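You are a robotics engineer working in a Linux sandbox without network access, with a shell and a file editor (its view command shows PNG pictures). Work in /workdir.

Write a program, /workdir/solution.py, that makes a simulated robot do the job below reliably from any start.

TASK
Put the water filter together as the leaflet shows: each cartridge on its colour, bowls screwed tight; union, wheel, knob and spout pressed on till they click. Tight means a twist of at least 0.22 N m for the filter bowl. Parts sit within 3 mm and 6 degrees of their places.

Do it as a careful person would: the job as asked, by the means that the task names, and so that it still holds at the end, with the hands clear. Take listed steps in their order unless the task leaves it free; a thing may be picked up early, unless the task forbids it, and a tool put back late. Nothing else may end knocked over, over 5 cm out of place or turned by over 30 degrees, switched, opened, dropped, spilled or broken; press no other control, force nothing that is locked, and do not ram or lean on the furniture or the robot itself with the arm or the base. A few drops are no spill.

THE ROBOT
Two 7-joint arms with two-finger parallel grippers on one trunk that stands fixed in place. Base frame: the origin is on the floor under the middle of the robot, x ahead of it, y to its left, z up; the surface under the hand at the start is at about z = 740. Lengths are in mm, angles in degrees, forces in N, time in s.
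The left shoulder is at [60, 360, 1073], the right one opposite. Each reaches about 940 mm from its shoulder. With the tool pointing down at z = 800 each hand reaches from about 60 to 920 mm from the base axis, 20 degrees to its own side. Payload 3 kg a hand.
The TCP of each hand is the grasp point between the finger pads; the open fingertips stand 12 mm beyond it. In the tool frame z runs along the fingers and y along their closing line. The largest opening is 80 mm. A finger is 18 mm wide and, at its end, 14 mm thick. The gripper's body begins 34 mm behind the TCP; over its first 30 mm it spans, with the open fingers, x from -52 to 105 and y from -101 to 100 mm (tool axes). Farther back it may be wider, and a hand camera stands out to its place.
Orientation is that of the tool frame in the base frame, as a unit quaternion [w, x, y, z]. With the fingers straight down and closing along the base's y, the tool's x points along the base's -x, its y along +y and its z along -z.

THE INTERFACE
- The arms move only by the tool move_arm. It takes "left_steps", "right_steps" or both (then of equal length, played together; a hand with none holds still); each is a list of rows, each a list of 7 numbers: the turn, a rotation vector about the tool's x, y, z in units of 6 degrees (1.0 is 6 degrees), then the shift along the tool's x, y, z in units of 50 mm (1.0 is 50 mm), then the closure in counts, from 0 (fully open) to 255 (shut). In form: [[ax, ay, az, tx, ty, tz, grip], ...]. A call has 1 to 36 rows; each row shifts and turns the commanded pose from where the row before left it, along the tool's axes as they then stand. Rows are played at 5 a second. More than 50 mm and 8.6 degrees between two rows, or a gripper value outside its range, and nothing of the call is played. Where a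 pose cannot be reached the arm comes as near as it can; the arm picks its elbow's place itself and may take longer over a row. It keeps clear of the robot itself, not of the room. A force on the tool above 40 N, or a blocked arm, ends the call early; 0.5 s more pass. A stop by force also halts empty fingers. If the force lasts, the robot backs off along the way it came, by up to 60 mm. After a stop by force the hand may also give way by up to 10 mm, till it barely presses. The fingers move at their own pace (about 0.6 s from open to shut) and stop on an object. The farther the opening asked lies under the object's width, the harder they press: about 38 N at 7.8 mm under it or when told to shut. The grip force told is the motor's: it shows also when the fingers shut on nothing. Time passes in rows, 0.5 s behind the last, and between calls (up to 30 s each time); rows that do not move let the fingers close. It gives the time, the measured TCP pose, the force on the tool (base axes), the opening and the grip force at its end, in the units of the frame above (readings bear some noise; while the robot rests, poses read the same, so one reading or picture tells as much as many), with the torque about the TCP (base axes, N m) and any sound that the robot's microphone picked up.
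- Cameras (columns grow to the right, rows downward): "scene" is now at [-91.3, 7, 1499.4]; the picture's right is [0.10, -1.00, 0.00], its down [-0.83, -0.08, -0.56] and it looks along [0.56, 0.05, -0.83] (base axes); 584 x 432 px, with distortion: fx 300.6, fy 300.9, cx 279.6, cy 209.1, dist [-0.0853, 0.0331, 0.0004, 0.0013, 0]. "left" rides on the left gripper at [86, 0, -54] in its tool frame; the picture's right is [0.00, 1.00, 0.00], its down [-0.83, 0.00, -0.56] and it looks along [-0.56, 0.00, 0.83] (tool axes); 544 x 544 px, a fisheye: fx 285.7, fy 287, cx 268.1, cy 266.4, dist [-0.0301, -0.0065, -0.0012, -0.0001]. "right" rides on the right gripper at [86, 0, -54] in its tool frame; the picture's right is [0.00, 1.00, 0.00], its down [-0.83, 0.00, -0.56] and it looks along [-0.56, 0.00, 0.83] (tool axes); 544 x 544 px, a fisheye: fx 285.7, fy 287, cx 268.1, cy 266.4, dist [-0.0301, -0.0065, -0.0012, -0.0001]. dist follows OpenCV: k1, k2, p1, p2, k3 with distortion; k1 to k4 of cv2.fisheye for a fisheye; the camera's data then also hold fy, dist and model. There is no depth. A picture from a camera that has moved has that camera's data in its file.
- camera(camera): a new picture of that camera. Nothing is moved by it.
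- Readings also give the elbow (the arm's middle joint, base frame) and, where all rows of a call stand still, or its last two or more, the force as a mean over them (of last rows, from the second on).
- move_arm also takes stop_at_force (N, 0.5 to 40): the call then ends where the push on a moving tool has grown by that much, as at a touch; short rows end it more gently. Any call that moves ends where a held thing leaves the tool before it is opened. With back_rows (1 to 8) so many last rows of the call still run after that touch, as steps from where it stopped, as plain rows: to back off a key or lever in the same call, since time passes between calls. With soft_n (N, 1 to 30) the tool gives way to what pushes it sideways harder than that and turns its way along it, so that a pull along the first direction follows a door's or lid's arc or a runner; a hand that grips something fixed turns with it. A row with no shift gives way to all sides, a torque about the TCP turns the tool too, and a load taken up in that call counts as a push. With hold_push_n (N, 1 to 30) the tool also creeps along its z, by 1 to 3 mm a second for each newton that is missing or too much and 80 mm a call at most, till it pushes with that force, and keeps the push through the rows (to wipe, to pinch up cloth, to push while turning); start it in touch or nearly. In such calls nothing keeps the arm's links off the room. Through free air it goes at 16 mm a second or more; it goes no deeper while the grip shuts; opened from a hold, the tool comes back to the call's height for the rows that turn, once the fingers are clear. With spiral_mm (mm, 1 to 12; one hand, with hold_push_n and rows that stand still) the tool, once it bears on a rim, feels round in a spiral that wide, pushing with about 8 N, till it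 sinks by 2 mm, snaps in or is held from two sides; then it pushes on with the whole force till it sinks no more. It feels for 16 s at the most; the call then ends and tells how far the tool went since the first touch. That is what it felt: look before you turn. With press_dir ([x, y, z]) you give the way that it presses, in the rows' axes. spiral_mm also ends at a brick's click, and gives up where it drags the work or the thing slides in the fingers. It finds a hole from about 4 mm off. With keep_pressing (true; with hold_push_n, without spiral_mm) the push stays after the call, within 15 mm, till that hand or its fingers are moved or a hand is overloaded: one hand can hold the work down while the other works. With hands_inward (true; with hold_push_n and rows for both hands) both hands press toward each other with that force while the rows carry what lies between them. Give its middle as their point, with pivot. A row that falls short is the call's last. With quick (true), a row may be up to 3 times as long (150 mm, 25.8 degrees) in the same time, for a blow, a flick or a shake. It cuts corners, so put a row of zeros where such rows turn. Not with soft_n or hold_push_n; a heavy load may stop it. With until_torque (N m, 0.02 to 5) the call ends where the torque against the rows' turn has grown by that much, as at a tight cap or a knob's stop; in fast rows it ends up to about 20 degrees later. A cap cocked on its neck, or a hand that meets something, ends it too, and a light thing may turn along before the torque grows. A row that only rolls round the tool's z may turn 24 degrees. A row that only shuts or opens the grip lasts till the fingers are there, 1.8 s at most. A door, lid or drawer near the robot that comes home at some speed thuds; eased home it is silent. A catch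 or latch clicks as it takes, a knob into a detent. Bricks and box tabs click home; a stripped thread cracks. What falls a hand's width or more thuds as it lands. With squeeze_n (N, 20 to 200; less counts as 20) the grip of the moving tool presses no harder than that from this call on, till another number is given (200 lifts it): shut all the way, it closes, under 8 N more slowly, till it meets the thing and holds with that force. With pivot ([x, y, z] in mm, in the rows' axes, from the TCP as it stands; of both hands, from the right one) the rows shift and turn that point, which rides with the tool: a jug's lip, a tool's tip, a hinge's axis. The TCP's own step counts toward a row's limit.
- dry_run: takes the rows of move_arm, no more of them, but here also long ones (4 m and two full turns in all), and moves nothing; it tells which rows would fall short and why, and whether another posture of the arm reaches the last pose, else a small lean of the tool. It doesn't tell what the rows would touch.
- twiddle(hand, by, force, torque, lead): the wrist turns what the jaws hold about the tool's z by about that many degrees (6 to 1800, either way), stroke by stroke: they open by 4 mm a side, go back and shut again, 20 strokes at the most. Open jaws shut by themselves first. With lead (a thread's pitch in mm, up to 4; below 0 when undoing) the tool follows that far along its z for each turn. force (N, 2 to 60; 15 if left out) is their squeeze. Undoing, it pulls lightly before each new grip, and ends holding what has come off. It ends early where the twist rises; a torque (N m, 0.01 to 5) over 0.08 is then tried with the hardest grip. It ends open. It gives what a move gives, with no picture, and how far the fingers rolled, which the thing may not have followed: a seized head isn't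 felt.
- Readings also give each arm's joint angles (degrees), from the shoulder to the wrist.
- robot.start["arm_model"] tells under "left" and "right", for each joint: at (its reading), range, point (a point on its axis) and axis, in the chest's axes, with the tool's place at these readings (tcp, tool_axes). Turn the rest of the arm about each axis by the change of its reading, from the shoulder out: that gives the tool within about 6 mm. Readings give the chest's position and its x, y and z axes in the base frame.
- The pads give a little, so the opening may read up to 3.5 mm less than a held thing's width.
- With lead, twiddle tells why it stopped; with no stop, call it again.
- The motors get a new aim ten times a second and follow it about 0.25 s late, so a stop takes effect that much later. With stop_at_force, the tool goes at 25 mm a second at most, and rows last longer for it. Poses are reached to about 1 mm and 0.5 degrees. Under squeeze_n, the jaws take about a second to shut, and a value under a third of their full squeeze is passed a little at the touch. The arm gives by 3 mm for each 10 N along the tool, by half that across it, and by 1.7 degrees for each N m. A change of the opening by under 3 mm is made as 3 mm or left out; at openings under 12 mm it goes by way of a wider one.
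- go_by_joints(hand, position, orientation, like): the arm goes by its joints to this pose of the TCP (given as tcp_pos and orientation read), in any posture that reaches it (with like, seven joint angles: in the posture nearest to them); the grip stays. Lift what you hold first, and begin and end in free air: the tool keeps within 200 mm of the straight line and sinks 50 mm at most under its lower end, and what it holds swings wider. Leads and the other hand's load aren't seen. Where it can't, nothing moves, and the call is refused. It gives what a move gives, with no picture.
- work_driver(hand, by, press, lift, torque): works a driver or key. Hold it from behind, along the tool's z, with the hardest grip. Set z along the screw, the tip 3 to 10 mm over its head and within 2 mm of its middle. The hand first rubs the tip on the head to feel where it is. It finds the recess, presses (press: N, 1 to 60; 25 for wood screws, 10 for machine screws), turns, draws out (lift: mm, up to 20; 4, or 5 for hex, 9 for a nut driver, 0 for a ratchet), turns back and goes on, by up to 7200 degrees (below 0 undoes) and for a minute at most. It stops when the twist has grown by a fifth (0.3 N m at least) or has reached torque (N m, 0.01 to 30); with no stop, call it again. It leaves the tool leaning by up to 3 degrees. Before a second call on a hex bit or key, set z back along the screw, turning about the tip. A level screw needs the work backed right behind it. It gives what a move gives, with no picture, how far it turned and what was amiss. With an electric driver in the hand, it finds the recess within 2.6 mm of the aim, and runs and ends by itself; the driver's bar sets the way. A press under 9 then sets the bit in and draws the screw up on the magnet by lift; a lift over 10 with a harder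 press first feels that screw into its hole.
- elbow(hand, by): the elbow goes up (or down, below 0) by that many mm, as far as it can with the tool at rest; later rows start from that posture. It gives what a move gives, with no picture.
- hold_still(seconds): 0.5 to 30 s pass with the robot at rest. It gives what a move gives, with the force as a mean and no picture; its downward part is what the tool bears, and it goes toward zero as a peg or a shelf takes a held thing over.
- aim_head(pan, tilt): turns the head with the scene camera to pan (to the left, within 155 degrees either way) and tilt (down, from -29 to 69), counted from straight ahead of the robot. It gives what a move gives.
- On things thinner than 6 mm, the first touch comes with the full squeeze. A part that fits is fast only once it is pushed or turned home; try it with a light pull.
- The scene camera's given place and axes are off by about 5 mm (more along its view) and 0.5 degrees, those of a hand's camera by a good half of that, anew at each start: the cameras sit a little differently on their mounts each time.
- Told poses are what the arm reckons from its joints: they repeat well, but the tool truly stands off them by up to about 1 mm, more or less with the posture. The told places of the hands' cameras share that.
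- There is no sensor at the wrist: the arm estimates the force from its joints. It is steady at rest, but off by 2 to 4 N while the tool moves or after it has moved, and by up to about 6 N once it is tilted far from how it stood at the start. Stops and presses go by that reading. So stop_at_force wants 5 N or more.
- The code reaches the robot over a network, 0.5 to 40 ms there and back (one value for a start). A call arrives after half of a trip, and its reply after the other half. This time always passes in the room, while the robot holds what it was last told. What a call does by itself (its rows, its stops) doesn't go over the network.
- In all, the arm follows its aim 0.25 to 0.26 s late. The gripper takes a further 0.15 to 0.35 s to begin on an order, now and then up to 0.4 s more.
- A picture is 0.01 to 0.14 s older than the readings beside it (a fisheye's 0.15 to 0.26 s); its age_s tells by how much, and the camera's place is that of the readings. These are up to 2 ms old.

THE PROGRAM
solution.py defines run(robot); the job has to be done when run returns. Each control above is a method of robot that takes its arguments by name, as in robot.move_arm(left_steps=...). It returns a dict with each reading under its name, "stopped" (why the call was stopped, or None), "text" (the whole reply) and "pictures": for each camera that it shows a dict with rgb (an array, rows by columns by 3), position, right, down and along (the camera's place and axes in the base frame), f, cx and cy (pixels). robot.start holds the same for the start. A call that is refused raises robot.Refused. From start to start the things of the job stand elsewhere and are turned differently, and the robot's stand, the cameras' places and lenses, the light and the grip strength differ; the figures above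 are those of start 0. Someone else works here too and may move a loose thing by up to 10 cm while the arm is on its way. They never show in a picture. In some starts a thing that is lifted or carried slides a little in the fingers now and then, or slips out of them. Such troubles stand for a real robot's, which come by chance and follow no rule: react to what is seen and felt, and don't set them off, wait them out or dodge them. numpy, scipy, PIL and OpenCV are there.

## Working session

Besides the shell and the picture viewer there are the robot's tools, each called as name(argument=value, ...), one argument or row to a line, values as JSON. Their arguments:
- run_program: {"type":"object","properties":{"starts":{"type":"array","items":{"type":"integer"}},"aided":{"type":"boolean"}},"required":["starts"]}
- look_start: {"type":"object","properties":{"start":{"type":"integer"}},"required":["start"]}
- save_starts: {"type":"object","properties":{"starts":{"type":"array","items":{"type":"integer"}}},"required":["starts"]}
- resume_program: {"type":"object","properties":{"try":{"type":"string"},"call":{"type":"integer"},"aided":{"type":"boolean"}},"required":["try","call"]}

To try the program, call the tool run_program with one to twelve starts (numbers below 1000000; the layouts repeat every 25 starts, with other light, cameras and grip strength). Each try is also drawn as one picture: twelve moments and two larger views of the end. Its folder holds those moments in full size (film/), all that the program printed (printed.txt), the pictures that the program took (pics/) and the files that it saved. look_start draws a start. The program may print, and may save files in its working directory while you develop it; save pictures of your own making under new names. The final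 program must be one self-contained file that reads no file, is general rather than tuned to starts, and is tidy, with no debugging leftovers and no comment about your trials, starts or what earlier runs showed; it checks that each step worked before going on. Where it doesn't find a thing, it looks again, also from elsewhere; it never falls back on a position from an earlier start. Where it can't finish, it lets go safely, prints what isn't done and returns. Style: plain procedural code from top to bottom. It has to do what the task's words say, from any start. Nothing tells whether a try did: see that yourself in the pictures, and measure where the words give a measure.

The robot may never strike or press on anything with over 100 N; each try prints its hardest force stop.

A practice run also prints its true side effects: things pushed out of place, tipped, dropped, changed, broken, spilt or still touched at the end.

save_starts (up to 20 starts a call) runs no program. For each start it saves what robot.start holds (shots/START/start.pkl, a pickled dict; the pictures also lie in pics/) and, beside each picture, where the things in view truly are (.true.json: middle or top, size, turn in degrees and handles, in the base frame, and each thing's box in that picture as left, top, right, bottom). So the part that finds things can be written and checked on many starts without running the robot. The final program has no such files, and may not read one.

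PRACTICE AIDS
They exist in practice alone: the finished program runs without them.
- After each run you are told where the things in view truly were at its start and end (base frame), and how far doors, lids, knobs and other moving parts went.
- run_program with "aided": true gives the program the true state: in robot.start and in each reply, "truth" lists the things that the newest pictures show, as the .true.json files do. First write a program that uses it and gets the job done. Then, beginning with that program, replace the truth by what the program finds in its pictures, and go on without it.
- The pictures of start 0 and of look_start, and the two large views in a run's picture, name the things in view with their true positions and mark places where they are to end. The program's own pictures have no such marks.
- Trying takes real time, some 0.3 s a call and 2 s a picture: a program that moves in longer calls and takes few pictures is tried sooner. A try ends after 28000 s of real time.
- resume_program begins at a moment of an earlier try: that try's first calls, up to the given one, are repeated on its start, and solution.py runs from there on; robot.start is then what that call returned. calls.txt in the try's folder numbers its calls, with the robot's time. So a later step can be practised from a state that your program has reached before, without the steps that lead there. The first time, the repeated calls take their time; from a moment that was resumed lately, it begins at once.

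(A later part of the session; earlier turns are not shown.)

```bash
cd /workdir; ls runs | tail; wc -l src/*.py; cat dev/st.sh dev/lg.sh
```

```text
Added (before run 036): watch_load/side_view stereo, floors, ON_BASE search, nudge, TIGHT_GAP; stop.txt now holds a step name to stop at. Planned: two-hand handover for upside-down parts / lying spout.
034_start30
035_start38
035_start39
035_start40
035_start41
036_start42
036_start43
036_start44
036_start45
036_start46
    26 src/05_debug.py
    80 src/10_geometry.py
   129 src/20_shapes.py
   111 src/30_kit.py
   175 src/40_camera.py
   335 src/45_find.py
   130 src/50_arm.py
   103 src/55_room.py
   147 src/60_look.py
   172 src/70_plan.py
   182 src/80_handle.py
   227 src/85_fit.py
    63 src/90_job.py
  1880 total
# st.sh rundir "step name" [all]: the log of one step
awk -v s="== $2" 'index($0,"==")==1{on=(index($0,s)==1)} on' /workdir/runs/$1/log.txt | ( [ -n "$3" ] && cat || grep -v -E '^  (load|base)' ) | sed 's/np.float64//g; s/stopped in row [0-9]* ([a-z]* hand): //; s/the force on the tool changed.*/touch/; s/  */ /g' | cut -c1-130
# compact log: lg.sh dir from to [all]
if [ -n "$4" ]; then sed -n "$2,$3p" /workdir/runs/$1/log.txt; else sed -n "$2,$3p" /workdir/runs/$1/log.txt | grep -v -E '^  (load|base)'; fi | sed 's/np.float64//g; s/stopped in row [0-9]* ([a-z]* hand): //; s/  */ /g' | cut -c1-150
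```

```bash
cd /workdir; wc -c src/*.py; cat src/80_handle.py
```

```text
  3135 src/05_debug.py
  2026 src/10_geometry.py
  7025 src/20_shapes.py
  6477 src/30_kit.py
  9920 src/40_camera.py
 18564 src/45_find.py
  6862 src/50_arm.py
  4807 src/55_room.py
  8465 src/60_look.py
 10860 src/70_plan.py
  9563 src/80_handle.py
 11208 src/85_fit.py
  3575 src/90_job.py
102487 total
# ---------------------------------------------------------------------------
# Taking a part, keeping track of it in the fingers, and putting it down.
# ---------------------------------------------------------------------------

def way_out(tool):
    """Upward, but square to the fingers' closing line."""
    return unit(Z - tool[2, 1] * tool[:3, 1])


def set_jaws(cell, hand, width):
    cell["opening"][hand] = min(width, 80)
    return follow(cell, hand, [tool_of(cell, hand)], rest=1)


def feel_to(cell, hand, goal, force, pace=2.5):
    """A straight move that ends early at a touch."""
    return follow(cell, hand, in_reach(cell, hand, line(tool_of(cell, hand), goal, pace)), stop_at_force=force)


def back_off(cell, hand, distance=30, rest=0):
    tool = tool_of(cell, hand)
    return follow(cell, hand, in_reach(cell, hand, line(tool, shifted(tool, distance * way_out(tool)), 8)), rest)


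def holds(cell, hand):
    load = cell["held"][hand]
    return load is not None and abs(cell["reading"][hand + "_width"] - load["width"]) < min(4.5, 0.55 * load["width"])


def load_pose(cell, hand):
    return tool_of(cell, hand) @ cell["held"][hand]["grasp"]


def pick_up(cell, move, views):
    """Looks at the part once more from right above, takes it and lifts it; tells whether the hand holds it."""
    hand, thing, width = move["hand"], move["thing"], move["width"]
    kind, grip = thing["kind"], move["from"] @ move["grip"]
    cell["opening"][hand] = min(80, width + move["gap"])
    view = view_from(cell, hand, grip)
    found = settle(thing, [*views, view], cell["things"], 0.4)
    correction = found["pose"] @ inverse(thing["pose"])
    painted = paint_match(SHAPES[kind], found["pose"], [view], bodies(other for other in cell["things"] if other is not thing))
    note(" pregrasp", check(cell, found), "moved", middle_of(found) - middle_of(thing), "paint", round(painted, 2), round(found["painted"], 2))  #DEBUG
    snap([view], [found], "pregrasp")  #DEBUG
    if painted < 0.4 * found["painted"]:
        return False
    thing.update(found)
    grip = correction @ grip
    above = shifted(grip, 20 * way_out(grip))
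    path = line(tool_of(cell, hand), above, 5) + line(above, shifted(grip, -5 * Z * (kind == "seal")), 2.5)
    follow(cell, hand, path, stop_at_force=5 if kind == "seal" else 8)
    short = tool_of(cell, hand)[2, 3] - grip[2, 3]
    note(" down", tool_of(cell, hand)[:3, 3] - grip[:3, 3], cell["reading"]["stopped"] and cell["reading"]["stopped"][:60])  #DEBUG
    if short < -1.4:
        back_off(cell, hand, -short)
    if short < 3:
        set_jaws(cell, hand, 0)
        grasp = inverse(move["grip"])
        landing = (inverse(tool_of(cell, hand)) @ grip)[:3, 3] * [1, 0, kind != "seal"]
        cell["held"][hand] = {"kind": kind, "grasp": shifted(grasp, landing), "width": width}
    note(" shut", cell["reading"][hand + "_width"], cell["reading"][hand + "_grasp_force"], "of", width)  #DEBUG
    if not holds(cell, hand):
        cell["held"][hand] = None
        cell["missed"].append(grip)
        thing["misses"] = thing.get("misses", 0) + 1
        set_jaws(cell, hand, width + move["gap"])
        back_off(cell, hand)
        return False
    cell["things"] = [other for other in cell["things"] if other is not thing]
    back_off(cell, hand)
    return True


def watch_load(cell, hand, pose):
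    """Brings the other hand's camera to where it will see the load at this pose from the side; tells whether it could."""
    other, load = OTHER[hand], cell["held"][hand]
    tool, foot = pose @ inverse(load["grasp"]), apply(pose, [0, 0, 10])
    ways = np.array(list(itertools.product(range(0, 360, 15), (0, -12, -24), (250, 290, 340, 400, 480))))
    poses = np.array([tool_pose(foot, yaw, tilt) @ pose_of(-CAMERA - distance * turn(Y * -42) @ Z) for yaw, tilt, distance in ways])
    across = np.linalg.norm(np.cross(unit(poses[:, :3] @ [*CAMERA, 1] - foot), unit(apply(tool, CAMERA) - foot)), axis=1)
    costs = ways[:, 2] / (50 * across + 1) + postures(cell["arms"][other], poses)[1]
    costs[clearances(relief_of(cell), poses, np.vstack(hand_skin(80, 80)), HEADROOM) < MARGINS[-2]] = np.inf
    arm = cKDTree(np.vstack(arm_skins(cell, hand, line(shifted(tool, -35 * Z), at_least(tool_of(cell, hand), tool[2, 3] + 30), 25))))
    costs[near_arm(cell, other, poses, arm)] = np.inf
    skin = skin_of({"kind": load["kind"], "pose": pose})
    points = RANDOM.permutation(skin[skin[:, 2] < foot[2] + 30])[:40]
    points, hiding = np.vstack([points, points[:20] - 25 * Z]), [(hand_shape(load["width"]), tool), *bodies(cell["things"][1:])]
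    for k in np.flatnonzero(costs < costs.min() + 12):
        costs[k] += 12 * hidden_share(poses[k], points, hiding)
    for k in np.argsort(costs)[:12]:
        if np.isfinite(costs[k]) and not near_arm(cell, other, route(cell, other, poses[k]), arm).any():
            note(" watch", ways[k], costs[k], across[k], hidden_share(poses[k], points, hiding))  #DEBUG
            cell["opening"][other] = 80
            take_route(cell, other, poses[k])
            return True
    note(" no watch", costs.min())  #DEBUG
    return False


def side_view(cell, hand):
    """The other hand's picture, with its pose corrected so that the base stands where this hand saw it."""
    view, load, base = take_view(cell, OTHER[hand]), cell["held"][hand], cell["base"]["pose"]
    hiding = [(hand_shape(load["width"]), tool_of(cell, hand)), (SHAPES[load["kind"]], load_pose(cell, hand)), *bodies(cell["things"][1:])]
    pose, matched = fit_pose(SHAPES["base"], base, [view], freedoms((1, 1, 1), (0, 0, 0.2)), hiding)
    note("  side", (pose - base)[:3, 3], round(matched, 2))  #DEBUG
    if matched > DOUBTFUL:
        view["pose"] = base @ inverse(pose) @ view["pose"]
    return view


def measure_load(cell, hand, views):
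    """Finds how the part lies in the fingers now. The hand's own camera alone can only tell of a large slide."""
    load, tool = cell["held"][hand], tool_of(cell, hand)
    kind, shape, pose = load["kind"], SHAPES[load["kind"]], load_pose(cell, hand)
    others = [(hand_shape(load["width"]), tool), *bodies(cell["things"])]
    level = np.column_stack([np.cross(tool[:3, 1], way_out(tool)), tool[:3, 1], way_out(tool)])
    spin = freedoms(tilt=(0, 0, 2 * (kind in KEYED)), axes=pose[:3, :3]).reshape(-1, 6)
    near, far = (np.vstack([freedoms(*doubt, level), spin]) for doubt in (((0.8, 0.6, 0.6), (0.6, 1, 0)), ((2.5, 0.6, 2.5), (1, 4, 0))))
    kept = fit_pose(shape, pose, views, near, others)
    slides = [nudged(pose, np.r_[-drop * Z, swing * level[:, 1]], tool[:3, 3]) for drop in (0, 6) for swing in (0, -10, 10)]
    slid = max((fit_pose(shape, guess, views, far, others) for guess in slides), key=lambda fit: fit[1])
    slid = refine_pose(shape, slid[0], views, near, others)
    for fit in (kept, slid): note("  load", (fit[0] - pose)[:3, 3] @ level, turn_vector(fit[0][:3, :3] @ pose[:3, :3].T) @ level, round(fit[1], 2))  #DEBUG
    if slid[1] > kept[1] + (0.04 if len(views) > 1 else 0.25):
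        load["grasp"] = inverse(tool) @ slid[0]
    elif len(views) > 1:
        load["grasp"] = inverse(tool) @ kept[0]
    note("  load is", check(cell, {"kind": kind, "pose": load_pose(cell, hand)}), "w", cell["reading"][hand + "_width"])  #DEBUG


def carry_over(cell, hand, pose):
    """Takes the load to a safe height over this pose; gives a picture from there, or None if the part is lost."""
    view = view_from(cell, hand, pose @ inverse(cell["held"][hand]["grasp"]))
    return view if holds(cell, hand) else None


def let_go(cell, hand, gap=GAP):
    """Opens the fingers and draws them away; gives the part as it was left."""
    load = cell["held"][hand]
    thing = {"kind": load["kind"], "pose": load_pose(cell, hand)}
    set_jaws(cell, hand, load["width"] + gap)
    cell["held"][hand] = None
    back_off(cell, hand)
    return thing


def put_down(cell, hand, poses):
    """Sets the load down at the first of these poses where nothing is in its way."""
    for pose in poses:
        view = carry_over(cell, hand, pose)
        if view is None:
            return
        measure_load(cell, hand, [view])
        goal = pose @ inverse(cell["held"][hand]["grasp"])
        if not feel_to(cell, hand, shifted(goal, 8 * Z), 8, 5)["stopped"]:
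            feel_to(cell, hand, shifted(goal, -8 * Z), 6, 2)
        note(" put down", load_pose(cell, hand)[:3, 3] - pose[:3, 3], cell["reading"][hand + "_width"])  #DEBUG
        if load_pose(cell, hand)[2, 3] < pose[2, 3] + 6:
            break
    cell["things"].append(let_go(cell, hand))


def hover(cell, hand, tool, height):
    """Takes the empty hand from a safe height to a little above a tool pose; tells whether it got there."""
    travel(cell, hand, at_least(tool, max(safe_height(cell, hand, [tool]), tool[2, 3] + height)))
    return not feel_to(cell, hand, shifted(tool, Z * height), 8, 5)["stopped"]


def nudge(cell, thing):
    """Pushes a part that no grip reaches a little way into the open; tells whether it could."""
    push = plan_nudge(cell, thing)
    note(" nudge", push["cost"], push.get("way"))  #DEBUG
    if not np.isfinite(push["cost"]):
        return False
    hand = push["hand"]
    set_jaws(cell, hand, 0)
    if hover(cell, hand, push["tool"], 0):
        feel_to(cell, hand, shifted(push["tool"], (NUDGE + 6) * push["way"]), 10, 4)
    pushed = max(0, (tool_of(cell, hand) - push["tool"])[:3, 3] @ push["way"] - 6)
    thing["pose"] = shifted(thing["pose"], pushed * push["way"])
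    back_off(cell, hand, 45)
    return pushed > 0
```

```bash
cd /workdir; cat src/85_fit.py src/90_job.py
```

```text
# ---------------------------------------------------------------------------
# Fitting a part to the base.
# ---------------------------------------------------------------------------

CLICKING = ("union", "wheel", "knob", "spout")
TIGHT = 0.3


def seat_of(cell, step):
    return cell["base"]["pose"] @ step["seat"]


def measure_base(cell, hand, view):
    """Corrects the base's pose by a picture; tells whether the picture shows it there."""
    load = cell["held"][hand]
    others = bodies(cell["things"][1:]) + ([(SHAPES[load["kind"]], load_pose(cell, hand))] if load else [])
    fits = [fit_pose(SHAPES["base"], cell["base"]["pose"], [view], scale * freedoms((1, 1, 0.5), (0, 0, 0.4)), others) for scale in (1, 3)]
    pose, matched = max(fits, key=lambda fit: fit[1])
    note("  base", (pose - cell["base"]["pose"])[:3, 3], round(wrap(heading(pose[:3, 0]) - heading(cell["base"]["pose"][:3, 0])), 2), [round(float(f[1]), 2) for f in fits])  #DEBUG
    if matched > DOUBTFUL:
        place_base(cell, pose)
    return matched > DOUBTFUL


def measure_seat(cell, step, views):
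    """Where a part has to go: a disc follows the top of its cartridge, which has some play."""
    seat = seat_of(cell, step)
    if step["kind"] == "disc":
        host = min(cell["fitted"][3:6], key=lambda thing: np.linalg.norm(middle_of(thing) - seat[:3, 3]))
        others = bodies(other for other in cell["things"] if other is not host)
        pose, matched = fit_pose(SHAPES[host["kind"]], host["pose"], views, freedoms((0.7, 0.7, 0), (0.5, 0.5, 0)), others)
        offset = (apply(pose, [0, 0, 85]) - seat[:3, 3]) * [1, 1, 0]
        note("  host", offset, round(matched, 2))  #DEBUG
        if matched > DOUBTFUL and np.linalg.norm(offset) < 4:
            seat = shifted(seat, offset)
    return seat


def height_over(cell, hand, seat):
    return load_pose(cell, hand)[2, 3] - seat[2, 3]


def downward(cell, hand):
    return (tool_of(cell, hand)[:3, :3].T @ -Z).tolist()


def insert(cell, hand, step, spin):
    """Brings the load over its seat and lowers it in, feeling round for it where it misses; gives the seat or None."""
    kind, (entry, release) = step["kind"], ENTRIES[step["kind"]]
    above = carry_over(cell, hand, seat_of(cell, step) @ spin)
    if above is None or not measure_base(cell, hand, above):
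        return None
    watched = watch_load(cell, hand, shifted(seat_of(cell, step) @ spin, Z * (entry + 7)))
    for attempt in range(4):
        seat = measure_seat(cell, step, [above]) @ spin
        goal = seat @ inverse(cell["held"][hand]["grasp"])
        over = shifted(goal, Z * max(entry + 7, tool_of(cell, hand)[2, 3] - goal[2, 3] - 10))
        path = line(tool_of(cell, hand), over, 5) + line(over, shifted(goal, Z * (entry + 7)), 5)
        blocked = follow(cell, hand, in_reach(cell, hand, path), rest=4, stop_at_force=8)["stopped"]
        if blocked:
            note(" blocked", height_over(cell, hand, seat), blocked[:70])  #DEBUG
            back_off(cell, hand, 12, rest=4)
        views = [take_view(cell, hand)]
        if not (holds(cell, hand) and measure_base(cell, hand, views[0])):
            return None
        views += [side_view(cell, hand)] if watched else []
        measure_load(cell, hand, views)
        snap(views, [{"kind": kind, "pose": load_pose(cell, hand)}, cell["base"]], "hover")  #DEBUG
        if blocked:
            continue
        seat = measure_seat(cell, step, views) @ spin
        goal = seat @ inverse(cell["held"][hand]["grasp"])
        over = shifted(goal, Z * (entry + 4))
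        path = line(tool_of(cell, hand), over, 2) + line(over, shifted(goal, Z * (15 if kind == "seal" else -4)), 1.5 if kind == "seal" else 2)
        cell["clicks"] = 0
        follow(cell, hand, path, stop_at_force=5 if kind == "seal" else 8)
        note(" insert", load_pose(cell, hand)[:3, 3] - seat[:3, 3], cell["reading"][hand + "_wrist_force"], cell["clicks"])  #DEBUG
        if release < height_over(cell, hand, seat) < entry - 3:
            feel_to(cell, hand, shifted(goal, -8 * Z), 18)
            note(" harder", load_pose(cell, hand)[:3, 3] - seat[:3, 3])  #DEBUG
        elif release < height_over(cell, hand, seat) and attempt > 0:
            follow(cell, hand, [tool_of(cell, hand)], rest=4, hold_push_n=10, spiral_mm=4, press_dir=downward(cell, hand))
            note(" spiral", load_pose(cell, hand)[:3, 3] - seat[:3, 3], cell["reading"]["stopped"])  #DEBUG
        if not holds(cell, hand):
            return None
        if height_over(cell, hand, seat) <= release:
            return seat
        back_off(cell, hand, max(4, entry + 7 - height_over(cell, hand, seat)))
    return None


def pressing_pose(cell, hand, kind, pose, along=None):
    """The tool pose in which the fingertips bear on a part, if need be with their closing line along a direction."""
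    grips, widths, leans, _ = grips_of(PRESSES[kind])
    tools = pose @ grips
    costs = (leans[:, None] / 10) ** 2 + np.abs(tools[..., :3, :3] - tool_of(cell, hand)[:3, :3]).max((2, 3))
    if along is not None:
        costs += 12 * (1 - (tools[..., :3, 1] @ unit(along)) ** 2)
    costs = tool_costs(cell, tools, costs, widths, relief_of(cell), 0)[hand]
    return tools.reshape(-1, 4, 4)[costs.argmin()] if np.isfinite(costs.min()) else None


def press(cell, hand, kind, seat, force):
    """Presses a part home with the tips of the shut fingers; gives how far above its seat they left it."""
    tool = pressing_pose(cell, hand, kind, seat)
    if tool is None:
        return np.inf
    set_jaws(cell, hand, 0)
    if hover(cell, hand, tool, ENTRIES[kind][1] + 6):
        feel_to(cell, hand, shifted(tool, -12 * Z), force, 1.5)
    height = tool_of(cell, hand)[2, 3] - tool[2, 3]
    note(" press", tool_of(cell, hand)[:3, 3] - tool[:3, 3], cell["reading"][hand + "_wrist_force"], cell["clicks"])  #DEBUG
    back_off(cell, hand, 35)
    return height


def work_seal_down(cell, hand, seat, along):
    """Pushes a seal down its neck with a fingertip on either side, circling a little; gives how high it is left."""
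    tool = pressing_pose(cell, hand, "seal", seat, along)
    if tool is None:
        return np.inf
    set_jaws(cell, hand, PRESSES["seal"][0][1])
    hover(cell, hand, tool, 21)
    for push in (20, 28, 30):
        middle = shifted(tool, Z * (tool_of(cell, hand)[2, 3] - tool[2, 3]))
        circle = [shifted(middle, turn(Z * angle) @ [1.2, 0, 0]) for angle in range(0, 720, 60)]
        follow(cell, hand, [*circle, middle], hold_push_n=push)
        height = tool_of(cell, hand)[2, 3] - tool[2, 3]
        note(" work", tool_of(cell, hand)[:3, 3] - tool[:3, 3], cell["reading"][hand + "_wrist_force"])  #DEBUG
        if height < 1:
            break
    back_off(cell, hand, 35)
    return height


def look_at_fit(cell, hand, step, heights=(0,), scale=0.4):
    """The part as a picture from above shows it, looked for at these heights over its seat."""
    set_jaws(cell, hand, max(cell["opening"][hand], 60))
    view = view_from(cell, hand, tool_of(cell, hand))
    measure_base(cell, hand, view)
    guesses = [{"kind": step["kind"], "pose": shifted(seat_of(cell, step), Z * height)} for height in heights]
    found = max((settle(guess, [view], cell["things"], scale) for guess in guesses), key=lambda thing: thing["rating"])
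    note(" seen", (found["pose"] - seat_of(cell, step))[:3, 3], check(cell, found), misfit_of(cell, step, found)[1])  #DEBUG
    snap([view], [found], "fit")  #DEBUG
    return found


def misfit_of(cell, step, thing):
    """How far a thing is from a step's seat, in mm and in degrees."""
    seat, pose = seat_of(cell, step), thing["pose"]
    angle = np.linalg.norm(turn_vector(pose[:3, :3] @ seat[:3, :3].T)) if step["kind"] in KEYED else tilt_of(pose)
    return np.linalg.norm(middle_of(thing) - apply(seat, SHAPES[step["kind"]]["middle"])), angle


def sits(cell, step, thing):
    distance, angle = misfit_of(cell, step, thing)
    return thing["rating"] > DOUBTFUL and distance < 2.9 and angle < 5


def centre_seal(cell, hand, seat, offset):
    """Nudges a seal that rides on its neck's rim to the middle, with a finger on either side."""
    tool = pressing_pose(cell, hand, "seal", seat, offset)
    if tool is not None:
        set_jaws(cell, hand, 70)
        if hover(cell, hand, tool, 12):
            set_jaws(cell, hand, 57.5)
            set_jaws(cell, hand, 64)
        back_off(cell, hand)


def home_seal(cell, hand, step):
    """Works a seal down to the foot of its neck; gives it as last seen, and whether the fingertips felt it home."""
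    along = None
    for _ in range(4):
        home = work_seal_down(cell, hand, seat_of(cell, step), along) < 2
        found = look_at_fit(cell, hand, step, (0, 5, 10, 16), 0.6)
        if found["rating"] < DOUBTFUL or (home and sits(cell, step, found)):
            break
        offset = (found["pose"] - seat_of(cell, step))[:3, 3]
        along = (found["pose"][:3, 2] if tilt_of(found["pose"]) > 3 else offset) * [1, 1, 0]
        if offset[2] > 8:
            centre_seal(cell, hand, seat_of(cell, step), along)
    return found, home


def screw_tight(cell, hand, seat):
    """Turns the bowl till its twist has twice risen to the torque asked for; a bowl that binds early is undone again."""
    park(cell, OTHER[hand])
    stops = 0
    for _ in range(5):
        reply = command(cell, "twiddle", hand=hand, by=90 if stops else 900, force=30, torque=TIGHT, lead=3)
        note(" twiddle", height_over(cell, hand, seat), reply.get("fingers rolled"), reply.get("strokes"), reply[hand + "_wrist_torque"])  #DEBUG
        stops += "rose to the torque" in str(reply["stopped"])
        if stops == 2:
            break
    if stops == 2 and height_over(cell, hand, seat) > 2.5:
        command(cell, "twiddle", hand=hand, by=-720, force=40, torque=2 * TIGHT, lead=-3)
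        return False
    return stops == 2


def fit(cell, hand, step, spin):
    """Fits the load; tells whether it is home and fast. The hand keeps a part that didn't go in."""
    kind = step["kind"]
    seat = insert(cell, hand, step, spin)
    if seat is None:
        return False
    if kind in CLICKING and not cell["clicks"]:
        feel_to(cell, hand, shifted(tool_of(cell, hand), -Z * (28 if kind == "spout" else 16)), 27, 1.5)
        note(" push", load_pose(cell, hand)[:3, 3] - seat[:3, 3], cell["reading"][hand + "_wrist_force"], cell["clicks"])  #DEBUG
    fast = screw_tight(cell, hand, seat) if kind == "bowl" else True
    let_go(cell, hand, GAP if kind == "bowl" else 7)
    if kind == "strainer":
        height = press(cell, hand, kind, seat_of(cell, step), 10)
        fast = abs(height) < 3
        if height < -3:
            cell["unsure"] = True
            return False
    for _ in range(2):
        if kind in CLICKING and kind in PRESSES and not cell["clicks"]:
            press(cell, hand, kind, seat_of(cell, step), 32)
    found, fast = home_seal(cell, hand, step) if kind == "seal" else (look_at_fit(cell, hand, step), fast)
    found["fast"] = fast and (cell["clicks"] > 0 or kind not in CLICKING)
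    if found["fast"] and sits(cell, step, found):
        return True
    cell["things"].append(found)
    return False
# ---------------------------------------------------------------------------
# The job.
# ---------------------------------------------------------------------------

TRIES = 12


def advance(cell, step):
    """Makes one move toward a step; tells whether the step is done. What surprises it calls for a new survey."""
    if cell["unsure"] and not survey(cell):
        return False
    cell["unsure"], seat = False, seat_of(cell, step)
    parts = [thing for thing in cell["things"] if thing["kind"] == step["kind"] and "seat" not in thing]
    if not parts:
        cell["unsure"] = True
        return False
    thing = min(parts, key=lambda part: np.linalg.norm(middle_of(part) - seat[:3, 3]))
    move = plan_move(cell, [thing] if "fast" in thing else parts, seat)
    thing = move.get("thing", thing)
    hand = thing["seen by"] = move.get("hand", "left" if middle_of(thing)[1] > 0 else "right")
    views = inspect(cell, hand, thing) if thing.get("misses", 0) < 3 else []
    if not views:
        cell["refuted"].append(thing)
        cell["unsure"] = True
        return False
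    if thing.pop("fast", False) and sits(cell, step, thing):
        cell["things"] = [other for other in cell["things"] if other is not thing]
        return True
    move = plan_move(cell, [thing], seat)
    if np.isfinite(move["cost"]): note(step["name"], move["hand"], "cost", move["cost"], "lean", angle_between(move["grip"][:3, 2], -Z), "seat" if move["seats"] else move["to"][:3, 3], "t", cell["reading"]["time_s"], round(time.time() - DEBUG["t0"]))  #DEBUG
    if not np.isfinite(move["cost"]) and not nudge(cell, thing):
        cell["unsure"] = True
    if move.get("hand") != hand or not pick_up(cell, move, views):
        return False
    if move["seats"] and fit(cell, hand, step, inverse(seat) @ move["to"]):
        return True
    if holds(cell, hand):
        cell["unsure"] |= move["seats"]
        put_down(cell, hand, [move["from"]] if move["seats"] else [move["to"], move["from"]])
    cell["unsure"] |= cell["held"][hand] is not None
    cell["held"][hand] = None
    return False


def run(robot):
    if "arm_model" not in robot.start: robot.start["arm_model"] = pickle.load(open("/workdir/shots/1/start.pkl", "rb"))["arm_model"]  #DEBUG
    cell = {"robot": robot, "reading": dict(robot.start), "arms": arm_models(robot.start), "opening": dict.fromkeys(SIDE, 80),
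            "held": dict.fromkeys(SIDE), "mounts": dict.fromkeys(SIDE, UNCALIBRATED), "base": {"seat": np.eye(4)}, "fitted": [],
            "things": [], "refuted": [], "missed": [], "surveys": 0, "unsure": True, "clicks": 0}
    restore(cell); DEBUG["cell"] = cell; DEBUG["truth0"] = list(robot.start.get("truth", []))  #DEBUG
    for step in STEPS:
        if [s["name"] for s in STEPS].index(step["name"]) < len(cell["fitted"]): continue  #DEBUG
        if os.path.exists("/workdir/stop.txt") and step["name"] == open("/workdir/stop.txt").read().strip(): keep(cell); return  #DEBUG
        note("==", step["name"], "call", DEBUG.get("calls")); keep(cell)  #DEBUG
        if not any(advance(cell, step) for _ in range(TRIES)):
            break
        cell["fitted"].append({"kind": step["kind"], "seat": step["seat"], "pose": seat_of(cell, step)})
        cell["things"].append(cell["fitted"][-1])
    for hand in SIDE:
        park(cell, hand)
    undone = [step["name"] for step in STEPS[len(cell["fitted"]):]]
    print("Not done: " + ", ".join(undone) if undone else "The filter is assembled.")
    note("END", undone, cell["reading"]["time_s"], round(time.time() - DEBUG["t0"]))  #DEBUG
```

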